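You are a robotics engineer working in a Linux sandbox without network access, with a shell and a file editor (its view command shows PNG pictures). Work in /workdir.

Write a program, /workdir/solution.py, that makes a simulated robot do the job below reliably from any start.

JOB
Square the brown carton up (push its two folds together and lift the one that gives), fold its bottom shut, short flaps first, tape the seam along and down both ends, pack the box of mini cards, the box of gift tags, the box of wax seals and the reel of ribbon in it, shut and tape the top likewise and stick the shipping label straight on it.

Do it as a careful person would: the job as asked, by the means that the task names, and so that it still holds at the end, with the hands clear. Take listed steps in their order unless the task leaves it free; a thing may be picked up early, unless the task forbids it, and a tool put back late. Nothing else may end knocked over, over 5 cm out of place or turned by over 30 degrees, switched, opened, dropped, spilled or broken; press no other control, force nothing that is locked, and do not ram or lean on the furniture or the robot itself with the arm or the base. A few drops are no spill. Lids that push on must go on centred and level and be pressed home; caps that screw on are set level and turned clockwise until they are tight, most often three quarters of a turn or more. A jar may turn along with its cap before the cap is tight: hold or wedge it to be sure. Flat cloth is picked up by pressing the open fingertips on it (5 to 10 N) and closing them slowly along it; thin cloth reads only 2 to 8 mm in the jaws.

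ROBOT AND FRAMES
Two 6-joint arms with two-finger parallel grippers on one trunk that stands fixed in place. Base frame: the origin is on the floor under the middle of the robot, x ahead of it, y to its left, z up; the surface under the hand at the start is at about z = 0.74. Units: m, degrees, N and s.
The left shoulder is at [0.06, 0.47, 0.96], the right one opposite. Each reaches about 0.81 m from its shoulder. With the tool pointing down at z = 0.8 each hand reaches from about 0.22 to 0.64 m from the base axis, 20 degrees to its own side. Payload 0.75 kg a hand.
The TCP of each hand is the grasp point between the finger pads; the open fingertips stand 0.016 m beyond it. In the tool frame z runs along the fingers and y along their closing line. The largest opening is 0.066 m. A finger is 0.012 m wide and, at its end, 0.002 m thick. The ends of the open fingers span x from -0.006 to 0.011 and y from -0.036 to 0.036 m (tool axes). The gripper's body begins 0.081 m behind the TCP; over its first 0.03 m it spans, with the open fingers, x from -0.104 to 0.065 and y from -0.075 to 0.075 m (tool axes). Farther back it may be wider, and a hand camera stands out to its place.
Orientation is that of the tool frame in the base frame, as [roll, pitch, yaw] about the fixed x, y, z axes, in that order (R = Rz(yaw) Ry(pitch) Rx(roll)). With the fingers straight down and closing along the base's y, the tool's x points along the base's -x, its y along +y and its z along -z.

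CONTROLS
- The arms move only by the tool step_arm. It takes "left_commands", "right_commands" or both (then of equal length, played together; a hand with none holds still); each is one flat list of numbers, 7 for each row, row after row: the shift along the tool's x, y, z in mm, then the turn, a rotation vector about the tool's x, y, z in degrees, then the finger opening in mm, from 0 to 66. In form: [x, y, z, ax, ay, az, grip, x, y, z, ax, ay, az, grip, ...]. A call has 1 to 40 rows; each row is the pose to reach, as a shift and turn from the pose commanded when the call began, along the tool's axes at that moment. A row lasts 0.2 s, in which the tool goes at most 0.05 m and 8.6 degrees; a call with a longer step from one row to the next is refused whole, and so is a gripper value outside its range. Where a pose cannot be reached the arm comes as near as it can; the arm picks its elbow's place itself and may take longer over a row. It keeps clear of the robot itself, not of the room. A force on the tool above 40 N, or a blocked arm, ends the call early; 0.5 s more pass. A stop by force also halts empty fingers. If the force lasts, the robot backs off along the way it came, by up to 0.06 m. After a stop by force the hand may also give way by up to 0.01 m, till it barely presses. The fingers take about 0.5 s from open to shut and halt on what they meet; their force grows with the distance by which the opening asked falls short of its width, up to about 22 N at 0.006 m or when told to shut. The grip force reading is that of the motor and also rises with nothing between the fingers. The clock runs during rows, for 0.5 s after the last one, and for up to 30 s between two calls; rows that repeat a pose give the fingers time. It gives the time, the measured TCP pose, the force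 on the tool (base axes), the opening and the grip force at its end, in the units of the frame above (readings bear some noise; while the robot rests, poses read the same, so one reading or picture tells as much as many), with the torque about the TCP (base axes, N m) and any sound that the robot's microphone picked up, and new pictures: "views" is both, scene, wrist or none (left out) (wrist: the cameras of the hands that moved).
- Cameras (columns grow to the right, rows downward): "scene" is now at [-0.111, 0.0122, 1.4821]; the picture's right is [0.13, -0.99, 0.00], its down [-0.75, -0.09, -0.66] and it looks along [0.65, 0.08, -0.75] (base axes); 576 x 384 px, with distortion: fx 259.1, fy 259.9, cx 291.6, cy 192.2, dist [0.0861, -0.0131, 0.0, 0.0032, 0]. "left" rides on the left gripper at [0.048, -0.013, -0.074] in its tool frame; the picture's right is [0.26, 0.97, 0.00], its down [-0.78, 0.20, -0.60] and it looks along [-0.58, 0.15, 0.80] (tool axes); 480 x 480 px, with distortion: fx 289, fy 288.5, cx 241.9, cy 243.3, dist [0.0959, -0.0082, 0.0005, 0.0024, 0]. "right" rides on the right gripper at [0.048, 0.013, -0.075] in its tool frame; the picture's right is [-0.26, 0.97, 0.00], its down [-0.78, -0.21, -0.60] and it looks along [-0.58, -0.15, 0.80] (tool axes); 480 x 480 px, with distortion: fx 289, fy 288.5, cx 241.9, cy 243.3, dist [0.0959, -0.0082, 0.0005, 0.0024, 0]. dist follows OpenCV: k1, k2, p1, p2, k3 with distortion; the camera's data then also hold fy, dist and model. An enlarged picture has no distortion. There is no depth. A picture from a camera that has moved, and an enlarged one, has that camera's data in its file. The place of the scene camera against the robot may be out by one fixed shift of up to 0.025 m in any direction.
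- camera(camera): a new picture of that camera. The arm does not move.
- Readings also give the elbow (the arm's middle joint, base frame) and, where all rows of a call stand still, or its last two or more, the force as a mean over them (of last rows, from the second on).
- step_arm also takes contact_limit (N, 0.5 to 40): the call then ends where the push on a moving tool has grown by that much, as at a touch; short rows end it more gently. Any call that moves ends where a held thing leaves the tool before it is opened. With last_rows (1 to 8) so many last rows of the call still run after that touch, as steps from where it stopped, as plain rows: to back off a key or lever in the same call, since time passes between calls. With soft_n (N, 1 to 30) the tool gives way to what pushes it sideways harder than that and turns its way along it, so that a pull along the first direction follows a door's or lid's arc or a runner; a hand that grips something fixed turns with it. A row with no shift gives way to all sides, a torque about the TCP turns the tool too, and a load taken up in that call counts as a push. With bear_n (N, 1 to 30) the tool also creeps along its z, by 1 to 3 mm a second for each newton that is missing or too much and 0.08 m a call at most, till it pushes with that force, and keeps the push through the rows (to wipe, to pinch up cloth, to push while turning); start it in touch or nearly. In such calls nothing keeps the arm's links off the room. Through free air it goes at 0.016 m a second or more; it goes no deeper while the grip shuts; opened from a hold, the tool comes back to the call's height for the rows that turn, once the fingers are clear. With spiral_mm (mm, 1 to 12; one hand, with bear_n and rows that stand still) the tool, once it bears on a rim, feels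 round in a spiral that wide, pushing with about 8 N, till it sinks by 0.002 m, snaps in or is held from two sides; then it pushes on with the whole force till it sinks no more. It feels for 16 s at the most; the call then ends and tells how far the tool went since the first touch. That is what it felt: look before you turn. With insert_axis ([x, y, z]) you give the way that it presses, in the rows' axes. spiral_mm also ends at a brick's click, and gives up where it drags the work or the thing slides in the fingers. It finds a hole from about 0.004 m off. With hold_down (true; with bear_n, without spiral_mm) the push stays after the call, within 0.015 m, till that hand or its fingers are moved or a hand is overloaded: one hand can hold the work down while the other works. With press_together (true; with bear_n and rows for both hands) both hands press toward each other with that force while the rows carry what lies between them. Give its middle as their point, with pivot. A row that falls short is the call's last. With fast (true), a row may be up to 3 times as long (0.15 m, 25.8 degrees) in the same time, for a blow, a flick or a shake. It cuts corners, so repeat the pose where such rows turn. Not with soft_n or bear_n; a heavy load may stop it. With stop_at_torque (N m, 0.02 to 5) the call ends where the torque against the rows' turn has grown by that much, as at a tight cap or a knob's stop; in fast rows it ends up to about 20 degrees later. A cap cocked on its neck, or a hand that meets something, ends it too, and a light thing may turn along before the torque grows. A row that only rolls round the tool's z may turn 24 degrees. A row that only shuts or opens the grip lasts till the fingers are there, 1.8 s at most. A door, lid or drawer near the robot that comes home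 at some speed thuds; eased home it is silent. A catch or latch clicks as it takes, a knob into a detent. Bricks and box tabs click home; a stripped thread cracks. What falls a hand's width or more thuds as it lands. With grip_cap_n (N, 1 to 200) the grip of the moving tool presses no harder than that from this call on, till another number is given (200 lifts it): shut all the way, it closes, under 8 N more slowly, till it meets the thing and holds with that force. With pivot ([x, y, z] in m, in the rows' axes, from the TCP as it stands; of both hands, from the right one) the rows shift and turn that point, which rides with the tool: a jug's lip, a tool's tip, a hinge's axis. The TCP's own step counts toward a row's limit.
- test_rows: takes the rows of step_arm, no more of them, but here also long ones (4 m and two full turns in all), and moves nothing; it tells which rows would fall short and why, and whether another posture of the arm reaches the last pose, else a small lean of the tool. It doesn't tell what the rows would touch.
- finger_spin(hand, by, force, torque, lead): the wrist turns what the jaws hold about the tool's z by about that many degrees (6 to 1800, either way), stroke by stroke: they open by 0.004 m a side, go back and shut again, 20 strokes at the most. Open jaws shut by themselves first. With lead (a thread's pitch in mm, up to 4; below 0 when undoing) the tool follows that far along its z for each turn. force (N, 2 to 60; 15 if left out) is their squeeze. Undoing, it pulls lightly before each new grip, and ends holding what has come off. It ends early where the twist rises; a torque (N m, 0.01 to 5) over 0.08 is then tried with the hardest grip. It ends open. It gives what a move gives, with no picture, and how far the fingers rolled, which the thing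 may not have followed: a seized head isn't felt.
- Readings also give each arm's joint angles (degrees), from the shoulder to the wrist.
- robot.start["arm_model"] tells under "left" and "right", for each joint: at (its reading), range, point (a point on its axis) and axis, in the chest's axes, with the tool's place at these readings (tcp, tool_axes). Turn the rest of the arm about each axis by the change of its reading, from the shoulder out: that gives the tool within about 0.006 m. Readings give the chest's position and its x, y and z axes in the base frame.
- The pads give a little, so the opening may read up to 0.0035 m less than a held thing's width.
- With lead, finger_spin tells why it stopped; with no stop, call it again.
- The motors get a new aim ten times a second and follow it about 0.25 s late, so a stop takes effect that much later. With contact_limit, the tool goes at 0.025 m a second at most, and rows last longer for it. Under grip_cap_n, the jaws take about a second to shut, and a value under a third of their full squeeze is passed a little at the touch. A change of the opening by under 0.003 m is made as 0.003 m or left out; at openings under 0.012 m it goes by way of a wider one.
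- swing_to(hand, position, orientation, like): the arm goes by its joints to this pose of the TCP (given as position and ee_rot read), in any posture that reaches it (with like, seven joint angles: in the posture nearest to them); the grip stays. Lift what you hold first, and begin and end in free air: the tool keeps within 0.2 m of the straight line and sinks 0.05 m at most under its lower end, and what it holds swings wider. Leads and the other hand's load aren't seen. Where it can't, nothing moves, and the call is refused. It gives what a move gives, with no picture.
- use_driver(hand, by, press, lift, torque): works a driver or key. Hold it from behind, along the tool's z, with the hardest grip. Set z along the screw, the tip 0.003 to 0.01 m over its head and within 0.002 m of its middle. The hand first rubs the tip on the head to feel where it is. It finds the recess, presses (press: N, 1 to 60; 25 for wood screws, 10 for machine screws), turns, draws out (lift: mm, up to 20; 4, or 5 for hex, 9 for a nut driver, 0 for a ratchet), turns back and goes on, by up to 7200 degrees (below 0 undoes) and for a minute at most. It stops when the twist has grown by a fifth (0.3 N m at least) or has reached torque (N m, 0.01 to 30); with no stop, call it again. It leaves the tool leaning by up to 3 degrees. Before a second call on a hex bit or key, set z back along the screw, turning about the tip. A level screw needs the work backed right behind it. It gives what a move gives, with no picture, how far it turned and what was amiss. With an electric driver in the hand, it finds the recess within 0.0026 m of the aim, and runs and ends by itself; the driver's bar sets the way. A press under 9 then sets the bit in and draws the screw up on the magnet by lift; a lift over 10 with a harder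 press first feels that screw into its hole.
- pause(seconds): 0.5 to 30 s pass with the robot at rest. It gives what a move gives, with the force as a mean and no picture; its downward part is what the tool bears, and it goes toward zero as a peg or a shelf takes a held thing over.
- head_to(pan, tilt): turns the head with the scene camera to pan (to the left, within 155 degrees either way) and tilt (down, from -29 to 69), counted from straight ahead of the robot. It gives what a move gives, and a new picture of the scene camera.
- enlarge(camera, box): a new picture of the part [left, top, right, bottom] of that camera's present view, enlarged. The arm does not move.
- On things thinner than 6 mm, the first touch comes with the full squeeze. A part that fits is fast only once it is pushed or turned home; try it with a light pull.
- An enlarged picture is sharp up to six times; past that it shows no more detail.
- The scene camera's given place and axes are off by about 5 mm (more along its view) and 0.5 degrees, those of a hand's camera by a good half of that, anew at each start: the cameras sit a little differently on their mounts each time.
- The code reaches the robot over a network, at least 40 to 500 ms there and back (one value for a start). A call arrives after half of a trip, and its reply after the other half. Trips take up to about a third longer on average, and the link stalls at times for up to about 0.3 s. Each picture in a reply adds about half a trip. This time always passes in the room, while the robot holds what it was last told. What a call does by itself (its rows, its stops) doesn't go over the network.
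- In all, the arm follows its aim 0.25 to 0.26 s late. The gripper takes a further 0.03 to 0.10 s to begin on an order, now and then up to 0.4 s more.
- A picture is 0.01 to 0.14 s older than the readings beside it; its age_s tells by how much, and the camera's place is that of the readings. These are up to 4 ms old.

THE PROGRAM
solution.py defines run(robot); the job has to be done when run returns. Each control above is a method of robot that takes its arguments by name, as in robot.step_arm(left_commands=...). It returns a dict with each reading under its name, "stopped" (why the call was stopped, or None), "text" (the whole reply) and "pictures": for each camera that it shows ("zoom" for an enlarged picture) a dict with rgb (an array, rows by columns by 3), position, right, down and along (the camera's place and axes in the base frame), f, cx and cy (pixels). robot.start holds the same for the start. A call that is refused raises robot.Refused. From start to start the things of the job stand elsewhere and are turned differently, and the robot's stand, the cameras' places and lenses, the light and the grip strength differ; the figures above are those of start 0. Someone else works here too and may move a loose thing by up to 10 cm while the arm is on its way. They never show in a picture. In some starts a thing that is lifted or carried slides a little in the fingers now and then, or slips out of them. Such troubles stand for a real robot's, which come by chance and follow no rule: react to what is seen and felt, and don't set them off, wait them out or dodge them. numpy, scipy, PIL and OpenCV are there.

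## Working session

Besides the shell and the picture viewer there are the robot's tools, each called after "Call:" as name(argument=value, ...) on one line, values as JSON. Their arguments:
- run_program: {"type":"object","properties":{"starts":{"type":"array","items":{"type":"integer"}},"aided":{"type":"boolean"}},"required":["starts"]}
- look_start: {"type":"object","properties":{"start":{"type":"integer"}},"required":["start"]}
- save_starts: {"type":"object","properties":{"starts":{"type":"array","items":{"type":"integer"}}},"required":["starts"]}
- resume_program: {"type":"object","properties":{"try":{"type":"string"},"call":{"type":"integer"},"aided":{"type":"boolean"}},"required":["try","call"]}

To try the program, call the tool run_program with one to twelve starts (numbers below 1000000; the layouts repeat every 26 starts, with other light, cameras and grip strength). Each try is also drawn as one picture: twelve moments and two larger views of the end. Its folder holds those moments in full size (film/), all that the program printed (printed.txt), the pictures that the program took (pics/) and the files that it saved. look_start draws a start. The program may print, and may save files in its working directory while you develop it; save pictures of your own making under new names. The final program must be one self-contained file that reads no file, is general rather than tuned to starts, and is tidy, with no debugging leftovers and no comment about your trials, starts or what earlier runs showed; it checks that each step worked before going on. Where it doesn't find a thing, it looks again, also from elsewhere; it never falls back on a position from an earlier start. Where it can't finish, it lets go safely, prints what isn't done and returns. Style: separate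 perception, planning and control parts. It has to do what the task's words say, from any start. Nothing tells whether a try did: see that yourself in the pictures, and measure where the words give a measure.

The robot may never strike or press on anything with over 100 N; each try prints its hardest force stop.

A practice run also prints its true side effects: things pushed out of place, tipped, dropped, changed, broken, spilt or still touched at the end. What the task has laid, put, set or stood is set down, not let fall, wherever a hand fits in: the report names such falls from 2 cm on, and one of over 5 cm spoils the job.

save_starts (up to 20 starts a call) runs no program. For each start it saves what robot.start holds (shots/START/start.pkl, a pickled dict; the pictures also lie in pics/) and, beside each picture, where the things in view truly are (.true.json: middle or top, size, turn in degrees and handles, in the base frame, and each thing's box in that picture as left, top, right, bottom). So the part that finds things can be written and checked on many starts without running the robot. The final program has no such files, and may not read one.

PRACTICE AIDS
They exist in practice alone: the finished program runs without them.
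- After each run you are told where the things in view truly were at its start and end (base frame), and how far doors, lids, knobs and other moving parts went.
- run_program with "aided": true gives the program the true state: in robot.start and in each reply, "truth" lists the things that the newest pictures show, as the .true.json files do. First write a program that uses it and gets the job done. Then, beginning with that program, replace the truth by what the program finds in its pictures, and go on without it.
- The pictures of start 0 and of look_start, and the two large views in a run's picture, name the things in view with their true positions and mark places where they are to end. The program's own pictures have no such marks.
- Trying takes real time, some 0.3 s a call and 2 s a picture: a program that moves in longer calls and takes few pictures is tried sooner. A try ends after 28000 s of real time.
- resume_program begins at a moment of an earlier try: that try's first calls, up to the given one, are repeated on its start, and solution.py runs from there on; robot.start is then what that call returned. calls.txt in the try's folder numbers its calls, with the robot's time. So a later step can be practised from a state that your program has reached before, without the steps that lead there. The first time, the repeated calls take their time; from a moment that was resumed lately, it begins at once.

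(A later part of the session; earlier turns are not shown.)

View /workdir/out/m.png

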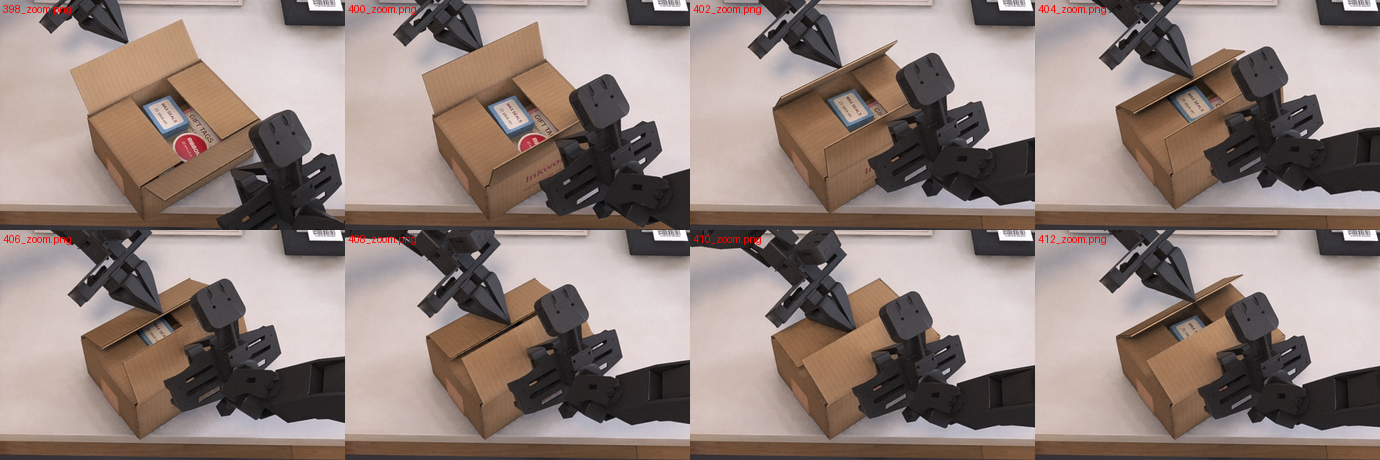

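```bash
cd /workdir; ls; ls dev exp; wc -l dev/*.py; cat dev/mk.sh; cat dev/lg.sh
```

```text
__pycache__
dev
exp
out
pics
runs
shots
solution.py
start0
dev:
base.py
camera.py
clear.py
crop.py
dbg.py
dry.py
eyes.py
far.py
find.py
geo.py
job.py
layouts.pkl
lg.sh
mk.sh
mm.py
montage.py
motion.py
plan.py
shapes.py
tips.py
tools.py
walls.py

exp:
a1.py
a2.py
a20.py
a21.py
a22.py
a23.py
a3.py
a4.py
a5.py
a6.py
a7.py
a8.py
a9.py
c1.py
e1.py
e10.py
e11.py
e12.py
e13.py
e14.py
e15.py
e16.py
e17.py
e18.py
e19.py
e2.py
e20.py
e21.py
e22.py
e23.py
e24.py
e25.py
e26.py
e27.py
e28.py
e29.py
e3.py
e30.py
e4.py
e5.py
e6.py
e7.py
e8.py
e9.py
  192 dev/base.py
   75 dev/camera.py
   48 dev/clear.py
   10 dev/crop.py
  126 dev/dbg.py
   54 dev/dry.py
   26 dev/eyes.py
    8 dev/far.py
  208 dev/find.py
   72 dev/geo.py
  370 dev/job.py
   24 dev/mm.py
   15 dev/montage.py
  134 dev/motion.py
  218 dev/plan.py
  109 dev/shapes.py
   12 dev/tips.py
   45 dev/tools.py
   10 dev/walls.py
 1756 total
#!/bin/bash
# usage: mk.sh experiment.py
cd /workdir; cat dev/base.py dev/camera.py dev/shapes.py dev/find.py dev/plan.py dev/motion.py dev/eyes.py dev/job.py dev/dbg.py "$@" > solution.py; python3 -m py_compile solution.py; python3 -m pyflakes solution.py 2>/dev/null | grep undefined
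exit 0
#!/bin/bash
n=$(ls /workdir/runs | tail -1 | cut -c1-3); [ -n "$1" ] && n=$(printf %03d $1)
for d in /workdir/runs/${n}_start${2:-*}; do echo "== $d"; grep -v '^calibration' $d/log.txt | cut -c1-260; done
```

```bash
cd /workdir; cat dev/job.py
```

```text
class Job:
    def __init__(self, rig):
        self.rig, self.eyes = rig, Eyes(rig)

    def park(self, *sides):
        for s in sides or SIDES:
            if norm(self.rig.goal(s).p - parked(s).p) > 0.01:
                self.rig.swing(s, parked(s))

    def locate_flat(self):
        self.park()
        place = find_flat(self.eyes.scene())
        if place is None:
            raise Trouble('the flat carton is not to be seen')
        view = self.eyes.close_up(vec(*place[:2], TABLE), 0.2)
        return fit_flat(view, place)[0], view

    def calibrate(self):
        """Learns the errors of joints and cameras from pictures of the flat carton."""
        rig = self.rig
        for _ in range(3):
            rig.calibration = Calibration()
            place, view = self.locate_flat()
            sights = [('scene', view, None, sight_flat(view, place))]
            for side in SIDES:
                for pose in calibration_poses(side, vec(*place[:2], TABLE)):
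                    rig.swing(side, pose)
                    rig.call('pause', seconds=0.5)
                    view = self.eyes.hand(side)
                    sights.append((side, view, rig.joints(side), sight_flat(view, place)))
                self.park(side)
            if norm((self.locate_flat()[0] - place) * (1, 1, 0.003)) < 0.003:
                _, miss = rig.calibration.fit([s for s in sights if s[3] is not None], place)
                print('calibration', miss, [s[3] is not None for s in sights], rig.calibration.zero, rig.calibration.mount)
                if miss < 0.002:
                    for side in SIDES:
                        rig.swing(side, parked(side))
                    return
        raise Trouble('the cameras and arms could not be calibrated')

    def see_lying(self, front, corner):
        """The front wall's frame and the corner's angle of the lying carton, which is about as given."""
        view = self.eyes.close_up(front.p + 0.06 * Z, 0.19)
        fits = [fit_faces([view], lambda x: lying_carton(*x).faces(), (*front.p[:2], yaw_of(front), guess), (0.015, 0.015, 5, 12))
                for guess in (corner, corner - 12, corner + 12)]
        x, share = max(fits, key=lambda fit: fit[1])
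        note(self, 'lying', x, share)
        return level(x[0], x[1], TABLE, x[2]), x[3], share

    def lift_fold(self, place):
        """Pushes the two folds together and lifts the one that gives. Returns the frame of the front wall."""
        rig = self.rig
        front = level(place[0], place[1], TABLE, place[2]) @ Pose(-SHORT / 2 * X)
        rig.swing('left', stop_pose(front, 0.02, 0.12, 73), *(stop_pose(front, 0, 0, pitch) for pitch in (73, 60, 48, 36)))
        rig.swing('right', lift_pose(front, 0, 0.16, 0.12), *(lift_pose(front, a, 0.12) for a in range(0, 151, 15)))
        for height in (0.002, 0.0035, 0.001, 0.003, 0.002):
            rig.go({'left': stop_pose(front, 0.004, 0.016, 73), 'right': lift_pose(front, 0, 0.152, 0.016)}, grip=50)
            rig.settle(*SIDES)
            rig.go({'left': stop_pose(front, 0.004, -0.004, 73), 'right': lift_pose(front, 0, 0.152, height)}, speed=0.05)
            rig.settle('right')
            for radius in np.arange(0.124, 0.103, -0.004):
                rig.go({'right': lift_pose(front, 0, radius, height)}, speed=0.04)
                if norm(rig.force('right')) > 24:
                    break
            rig.show('pushed', ['right']); print(radius, rig.force('right'))
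            start, fold = rig.goal('right'), front @ (-LONG / 2 * X)
            rig.go({'right': [Pose(start.turned(front.R[:, 1], -a, fold).p, start.R) for a in (4, 8, 12, 15)]}, speed=0.04)
            rig.show('lift', ['right']); print(rig.force('right'))
            seen, corner, share = self.see_lying(front, 38)
            if corner > 25 and share > 0.6:
                return seen
            rig.go({'right': [lift_pose(front, 10, 0.135), lift_pose(front, 2, 0.148), lift_pose(front, 0, 0.16, 0.02)]}, speed=0.06)
            front = self.see_lying(front, 3)[0]
        raise Trouble('the fold does not rise')

    def square(self, place):
        """Opens the carton and bends its creases past square for so long that it stays square."""
        rig, front = self.rig, self.lift_fold(place)
        for _ in range(3):
            rig.go({'left': stop_pose(front, -0.004, 0.002, 36)})
            rig.go({'right': [lift_pose(front, a, 0.118) for a in range(50, 121, 10)]}, speed=0.08)
            rig.go({'left': [stop_pose(front, 0.05, 0.03, 36), stop_pose(front, 0.11, 0.15, 36)]})
            front, angle = self.see_lying(front, 122)[0], 136.0
            for _ in range(3):
                rig.go({'right': lift_pose(front, angle, 0.12)}, speed=0.05)
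                front, corner, _ = self.see_lying(front, 132)
                if corner > WIDEST - 1:
                    break
                angle += 1 + WIDEST - corner
            rig.call('pause', seconds=5)
            rig.go({'right': [lift_pose(front, a, 0.12) for a in np.linspace(angle, 70, 7)] + [lift_pose(front, 45, 0.22)]}, speed=0.12)
            front, corner, _ = self.see_lying(front, 89)
            if corner > 87.5:
                return front, corner
            rig.go({'left': [stop_pose(front, 0.05, 0.03, 36), stop_pose(front, 0.01, 0.005, 36)], 'right': lift_pose(front, 50, 0.15)})
        raise Trouble('the carton does not stay square')

    def see_standing(self, flaps, spread=10):
        """Fits the standing carton, with its upper flaps at about these angles."""
        view = self.eyes.close_up(self.rim.p - 0.02 * Z, 0.17)
        start = (*self.rim.p[:2], yaw_of(self.rim), 90, *flaps)
        x, share = fit_faces([view], lambda x: standing_carton(self.upright, *x).faces(), start, (0.015, 0.015, 6, 5) + (spread,) * 4,
                             (0.03, 0.02, 0.012, 0.007, 0.004))
        note(self, 'standing', x, share)
        self.rim, self.corner, self.flaps = self.rim_at(x), x[3], x[4:]
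        return share

    def rim_at(self, place):
        return level(place[0], place[1], TABLE + DEEP + (CARD if self.upright else 0.0705), place[2])

    def stand_up(self, front, corner):
        """Takes the carton by a flap and stands it upside down on the site."""
        rig, start = self.rig, lying_carton(*front.p[:2], yaw_of(front), corner).pose
        start = start.shifted(SHORT / 2 * cos(corner) * start.R[:, 0])
        poses = standing_up(start, SITE)
        way = [flap_pinch(pose, 0, 14 - 1.4 * i) for i, pose in enumerate(poses)]
        before = [flap_pinch(start, 0.06, 22).shifted(0.08 * Z), flap_pinch(start, 0.05, 20)]
        rig.go({'right': rig.goal('right').shifted(0.08 * Z)})
        self.park('right')
        rig.swing('left', *before, *way)
        rig.go({'left': before[1]}, grip=45)
        rig.settle('left')
        rig.go({'left': way[0]}, speed=0.08)
        rig.jaws('left', 0)
        rig.show('pinch', ['left'])
        rig.go({'left': way[1:]}, speed=0.1)
        rig.settle('left')
        rig.go({'left': way[-1].shifted(-0.041 * Z)}, speed=0.04)
        rig.jaws('left', 30)
        rig.go({'left': [flap_pinch(poses[-1], back, 0).shifted(-0.04 * Z) for back in (0.04, 0.11)]})
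        self.upright = False
        self.rim = self.rim_at(SITE)
        self.park('left')
        self.see_standing((0, 0, 0, 0), 4)

    def fold_short_flaps(self, start=0):
        """Pushes both short flaps in at once, then creases each between the jaws until it stays down."""
        rig = self.rig
        for s in SIDES:
            rig.swing(s, short_flap_pose(self.rim, s, start, 0.14, 0.06), *(short_flap_pose(self.rim, s, a) for a in (start, 45, 90)))
        rig.go({s: short_flap_pose(self.rim, s, start, gap=0.025) for s in SIDES}, grip=0)
        rig.settle(*SIDES)
        rig.go({s: [short_flap_pose(self.rim, s, a) for a in np.linspace(start, 88, 7)] for s in SIDES}, speed=0.05)
        rig.show('short')
        rig.go({s: [short_flap_pose(self.rim, s, a) for a in (70, 40)] + [short_flap_pose(self.rim, s, 0, 0.13, 0.05)] for s in SIDES}, speed=0.1)
        self.park()
        self.see_standing((self.flaps[0], 48, self.flaps[2], 48))
        for s in SIDES:
            self.crease(s)

    def crease(self, side):
        rig = self.rig
        rig.swing(side, pliers_pose(self.rim, side, 0.1))
        rig.go({side: pliers_pose(self.rim, side, 0.06)}, grip=46)
        rig.settle(side)
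        rig.go({side: pliers_pose(self.rim, side, -0.036)}, speed=0.05)
        rig.show('pliers', [side])
        for opening in (25, 15, 15, 46):
            rig.jaws(side, opening)
        rig.go({side: pliers_pose(self.rim, side, 0.1)}, speed=0.1)
        self.park(side)
        self.flaps[SHORT_FLAP[side]] = 92
        self.see_standing(self.flaps)

    def fold_long_flaps(self, start=0):
        """Pushes both long flaps down, and leaves the left hand holding them across the seam."""
        rig, rim = self.rig, self.rim
        steps = {'left': ((0.014, 0.052), (0.034, 0.046), (0.044, 0.036), (0.048, 0.02), (0.048, 0.0)),
                 'right': ((0.012, 0.052), (0.03, 0.046), (0.039, 0.034), (0.04, 0.016), (0.038, -0.002))}
        out = -0.06 * sin(-start) - 0.02
        for s in SIDES:
            rig.swing(s, long_flap_pose(rim, s, out - 0.03, 0.14), *(long_flap_pose(rim, s, *step) for step in steps[s]))
        rig.go({s: long_flap_pose(rim, s, out, 0.052 * cos(start)) for s in SIDES}, grip=0)
        rig.settle(*SIDES)
        rig.go({s: [long_flap_pose(rim, s, *step) for step in steps[s]] for s in SIDES}, speed=0.05)
        rig.go({'left': [long_flap_pose(rim, 'left', 0.045, 0.03), long_flap_pose(rim, 'left', 0.03, 0.065)]}, speed=0.1)
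        rig.go({'left': hold_pose(rim, 0.045, 0.018, 0.052)}, grip=66)
        rig.settle('left')
        rig.go({'left': [hold_pose(rim, 0.045, *step) for step in ((0.012, 0.036), (0.002, 0.018), (-0.002, -0.028))]}, speed=0.05)
        rig.show('hold'); rig.look(rim.p, 0.15, 'hold')
        rig.go({'right': [long_flap_pose(rim, 'right', 0.04, 0.025), long_flap_pose(rim, 'right', -0.06, 0.1)]}, speed=0.1)
        self.park('right')
        rig.show('bridge', ['left'])
        self.see_standing((90, 92, 90, 92), 3)

    def see_gun(self, near=None):
        score, gun = find_gun(self.eyes.scene(), near)
        score, gun = find_gun(self.eyes.close_up(gun.p, 0.2), gun.p)
        print('gun', score, gun)
        return gun

    def see_grip(self):
        hand = self.rig.pose('right')
        score, grip = fit_held_gun(self.eyes.close_up(hand.p - 0.09 * Z, 0.17), hand)
        print('grip', score, grip)
        self.grip = grip_on_gun(*grip)
        return grip[0]

    def take_gun(self):
        """Picks the gun up, and tilts the hand until the gun has swung to the angle that suits taping."""
        rig = self.rig
        self.gun_home = gun = self.see_gun()
        way = [gun_lifted(gun, rise, 80 - 0.35 * rise) for rise in range(0, 71, 10)]
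        rig.swing('right', way[0].shifted(0.15 * Z), *way)
        rig.go({'right': way[0].shifted(0.05 * Z)}, grip=44)
        rig.settle('right')
        print('again', find_gun(self.eyes.close_up(gun.p, 0.2), gun.p))
        rig.go({'right': way[0]}, speed=0.05)
        rig.jaws('right', 0)
        rig.go({'right': way[1:] + [way[-1].shifted(0.1 * Z)]}, speed=0.1)
        pitch = 22
        for _ in range(4):
            rig.go({'right': gun_shown(pitch)}, spin=25)
            angle = self.see_grip()
            if angle > 37:
                break
            pitch -= 42 - angle
        rig.go({'right': gun_shown(90 - angle)}, spin=25)
        self.see_grip()

    def put_gun(self):
        """Stands the gun on its nose where that lay, and lets it swing down between the fingers."""
        rig = self.rig
        rig.go({'right': gun_shown(48)}, spin=25)
        angle = self.see_grip()
        way = [gun_lifted(self.gun_home, rise, np.interp(rise, (0, 70), (78, 70 - angle)), self.grip @ PINCH) for rise in range(70, -1, -5)]
        rig.go({'right': [way[0].shifted(0.1 * Z), way[0].shifted(0.02 * Z)]}, spin=25)
        rig.settle('right')
        gun_note(rig, 'over')
        rig.go({'right': [pose.shifted(-0.002 * Z) for pose in way]}, speed=0.08, spin=25)
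        rig.jaws('right', 44)
        rig.go({'right': way[-1].shifted(0.12 * Z)}, speed=0.12)
        self.park('right')

    def roller_to(self, *places, **options):
        self.rig.go({'right': [gun_pose(self.rim, *place) @ self.grip for place in places]}, **options)

    def roller(self):
        """Where the roller's axle is read to be, from the middle of the carton's upper face."""
        return self.rim.inv() @ (self.rig.pose('right') @ self.grip.inv() @ ROLLER) - CARD * Z

    def tape_near_end(self):
        """Sticks the tape to the near wall and rolls it up over the edge."""
        rig, set_square = self.rig, (5, 0, 88.5 - self.corner)
        self.roller_to((0, 0.05, 3, -0.11), (-0.15, 0.05, 3, -0.06), (-0.145, 0.02, *set_square), (-0.14, -0.052, *set_square))
        rig.settle('right')
        self.roller_to((-0.068, -0.052, *set_square), speed=0.04)
        tape_note(self, 'in')
        self.roller_to((-0.068, -0.012, *set_square), speed=0.02)
        for up in (0.008, 0.014, 0.02, 0.026):
            self.roller_to((-0.088, up), speed=0.02)
            if self.roller()[2] > 0.015:
                break
        self.roller_to((-0.088, -0.01, 3, -0.007, 0, -0.5), (-0.05, -0.01, 3, -0.007, 0, -0.5), speed=0.025)
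        tape_note(self, 'top')

    def tape_along(self):
        rig, rim = self.rig, self.rim
        rig.go({'left': [hold_pose(rim, 0.045, 0, 0.02), hold_pose(rim, 0.03, 0.06, 0.03, -70), hold_pose(rim, 0, 0.055, 0.02, -75)]}, speed=0.08)
        rig.go({'left': hold_pose(rim, 0, 0.055, -0.03, -75)}, speed=0.05)
        self.roller_to((0.1, -0.01, 3, -0.007, 0, -0.5), speed=0.03)
        tape_note(self, 'end')

    def tape_far_end(self):
        rig, turn = self.rig, 90 - self.corner
        self.roller_to((0.104, -0.008), (0.104, 0.016), speed=0.03)
        self.roller_to((0.11, 0.018, 20), (0.118, 0.018, 45), (0.128, 0.014, 70, 0, turn), (0.126, -0.018, 70, 0, turn), speed=0.04, spin=20)
        self.roller_to((0.094, -0.018, 70, 0, turn), speed=0.025)
        tape_note(self, 'in')
        self.roller_to((0.094, -0.036, 70, 0, turn), speed=0.02)
        tape_note(self, 'down')
        self.roller_to((0.1, -0.042, 45, 0, turn), (0.1, -0.048, 28, 0, turn), speed=0.03, spin=18)
        tape_note(self, 'tilt')
        self.roller_to((0.145, -0.048, 25, 0, turn), (0.16, 0.08, 3), speed=0.06, spin=20)

    def tape(self):
        self.take_gun()
        self.tape_near_end()
        self.tape_along()
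        self.tape_far_end()
        self.rig.go({'left': hold_pose(self.rim, 0, 0.07, 0.08, -75)})
        self.park('left')
        self.put_gun()


    def turn_over(self):
        """Takes the carton between the hands by its short walls, turns it over and sets it down."""
        rig = self.rig
        poses = turning_over(vec(*self.rim.p[:2], yaw_of(self.rim)), PACKING_SITE)
        ways = {s: [turning_pose(pose, s, -0.012) for pose in poses] for s in SIDES}
        for s in SIDES:
            rig.swing(s, turning_pose(poses[0], s, 0.04).shifted(0.1 * Z), *ways[s])
            rig.go({s: turning_pose(poses[0], s, 0.015)}, grip=66 * (s == 'right'))
        rig.settle(*SIDES)
        rig.go({s: ways[s][0] for s in SIDES}, speed=0.03)
        rig.go({s: ways[s][1:-1] for s in SIDES}, speed=0.07, spin=25)
        rig.go({s: ways[s][-1] for s in SIDES}, speed=0.04)
        rig.go({s: turning_pose(poses[-1], s, 0.02) for s in SIDES}, speed=0.04)
        rig.go({s: turning_pose(poses[-1], s, 0.04).shifted(0.15 * Z) for s in SIDES})
        self.park()
        self.upright = True
        self.rim = self.rim_at(PACKING_SITE)
        self.see_standing((0, 0, 0, 0), 4)

    def spread_flaps(self):
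        """Bends the top flaps outward, two at a time, to make room for a hand."""
        rig = self.rig
        for long, angle in ((False, 80), (True, 118)):
            ways = {s: [spread_pose(self.rim, s, long, a) for a in np.linspace(0, angle, 8)] for s in SIDES}
            starts = {s: spread_pose(self.rim, s, long, 0, 0.022) for s in SIDES}
            for s in SIDES:
                rig.swing(s, raised(s, ways[s][3], 0.98), starts[s], *ways[s])
            rig.go({s: [starts[s].shifted(0.06 * Z), starts[s].shifted(0.035 * Z)] for s in SIDES}, grip=0)
            rig.settle(*SIDES)
            rig.go({s: [starts[s]] + ways[s] for s in SIDES}, speed=0.05)
            rig.show('spread'); rig.look(self.rim.p, 0.2, 'spread')
            rig.go({s: [ways[s][5], ways[s][3], raised(s, ways[s][3], 0.98)] for s in SIDES}, speed=0.1)
            self.park()
            self.see_standing((-55 * long, -35) * 2)

    def see_goods(self, names):
        view = self.eyes.scene()
        view = self.eyes.close_up(vec(0.45, 0.17, TABLE), 0.27)
        found = {name: find_good(view, name) for name in names}
        print('goods', [(round(float(score), 2), f3(top.p[:2]), round(yaw_of(top))) for score, top in found.values()])
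        return {name: top for name, (score, top) in found.items() if score > 0.45}

    def take_good(self, name, top, side, hold):
        rig, pose = self.rig, top @ grasp(*hold)
        rig.swing(side, raised(side, backed(pose, 0.07)), pose)
        rig.go({side: backed(pose, 0.07)}, grip=66)
        rig.settle(side)
        score, seen = find_good(self.eyes.hand(side), name, near=top.p)
        print('hand', round(float(score), 2), mm(seen.p - top.p), round(wrap(yaw_of(seen) - yaw_of(top), 180), 1))
        pose = level(*seen.p, yaw_of(top) + wrap(yaw_of(seen) - yaw_of(top), 180)) @ grasp(*hold)
        rig.go({side: backed(pose, 0.028)}, speed=0.1)
        rig.settle(side)
        rig.go({side: pose}, speed=0.05)
        rig.show('grasp', [side])
        rig.jaws(side, 0)
        rig.show('shut', [side])
        rig.go({side: [backed(pose, 0.06), raised(side, backed(pose, 0.06))]}, speed=0.12)

    def put_in(self, name, side, lean):
        rig, pose = self.rig, packing_pose(self.rim, name, side, lean)
        over = pose.shifted((0.9 - pose.p[2]) * Z)
        rig.swing(side, raised(side, pose), over, pose)
        rig.go({side: over}, speed=0.1)
        rig.settle(side)
        rig.go({side: pose}, speed=0.06)
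        rig.show('in', [side]); rig.look(self.rim.p, 0.2, 'in')
        rig.jaws(side, 1000 * rig.width(side) + 10)
        rig.go({side: [backed(pose, 0.03), over, raised(side, pose)]}, speed=0.1)
        self.park(side)

    def carton_blocks(self, rim):
        return [block(rim, LONG + 0.09, SHORT, 0.165), block(rim, LONG, SHORT + 0.13, 0.15)]

    def pack(self):
        names = list(GOODS)
        while names:
            goods, name = self.see_goods(names), names.pop(0)
            top = goods.pop(name)
            blocks = [DECK] + self.carton_blocks(self.rim) + [block(pose, *GOODS[other][0]) for other, pose in goods.items()]
            choice = choose_grasp(name, top, blocks, packing_leans(name))
            print(name, choice)
            self.take_good(name, top, *choice)
            self.put_in(name, choice[0], choice[1][1])
            self.see_standing(self.flaps)
            goods_note(self)
```

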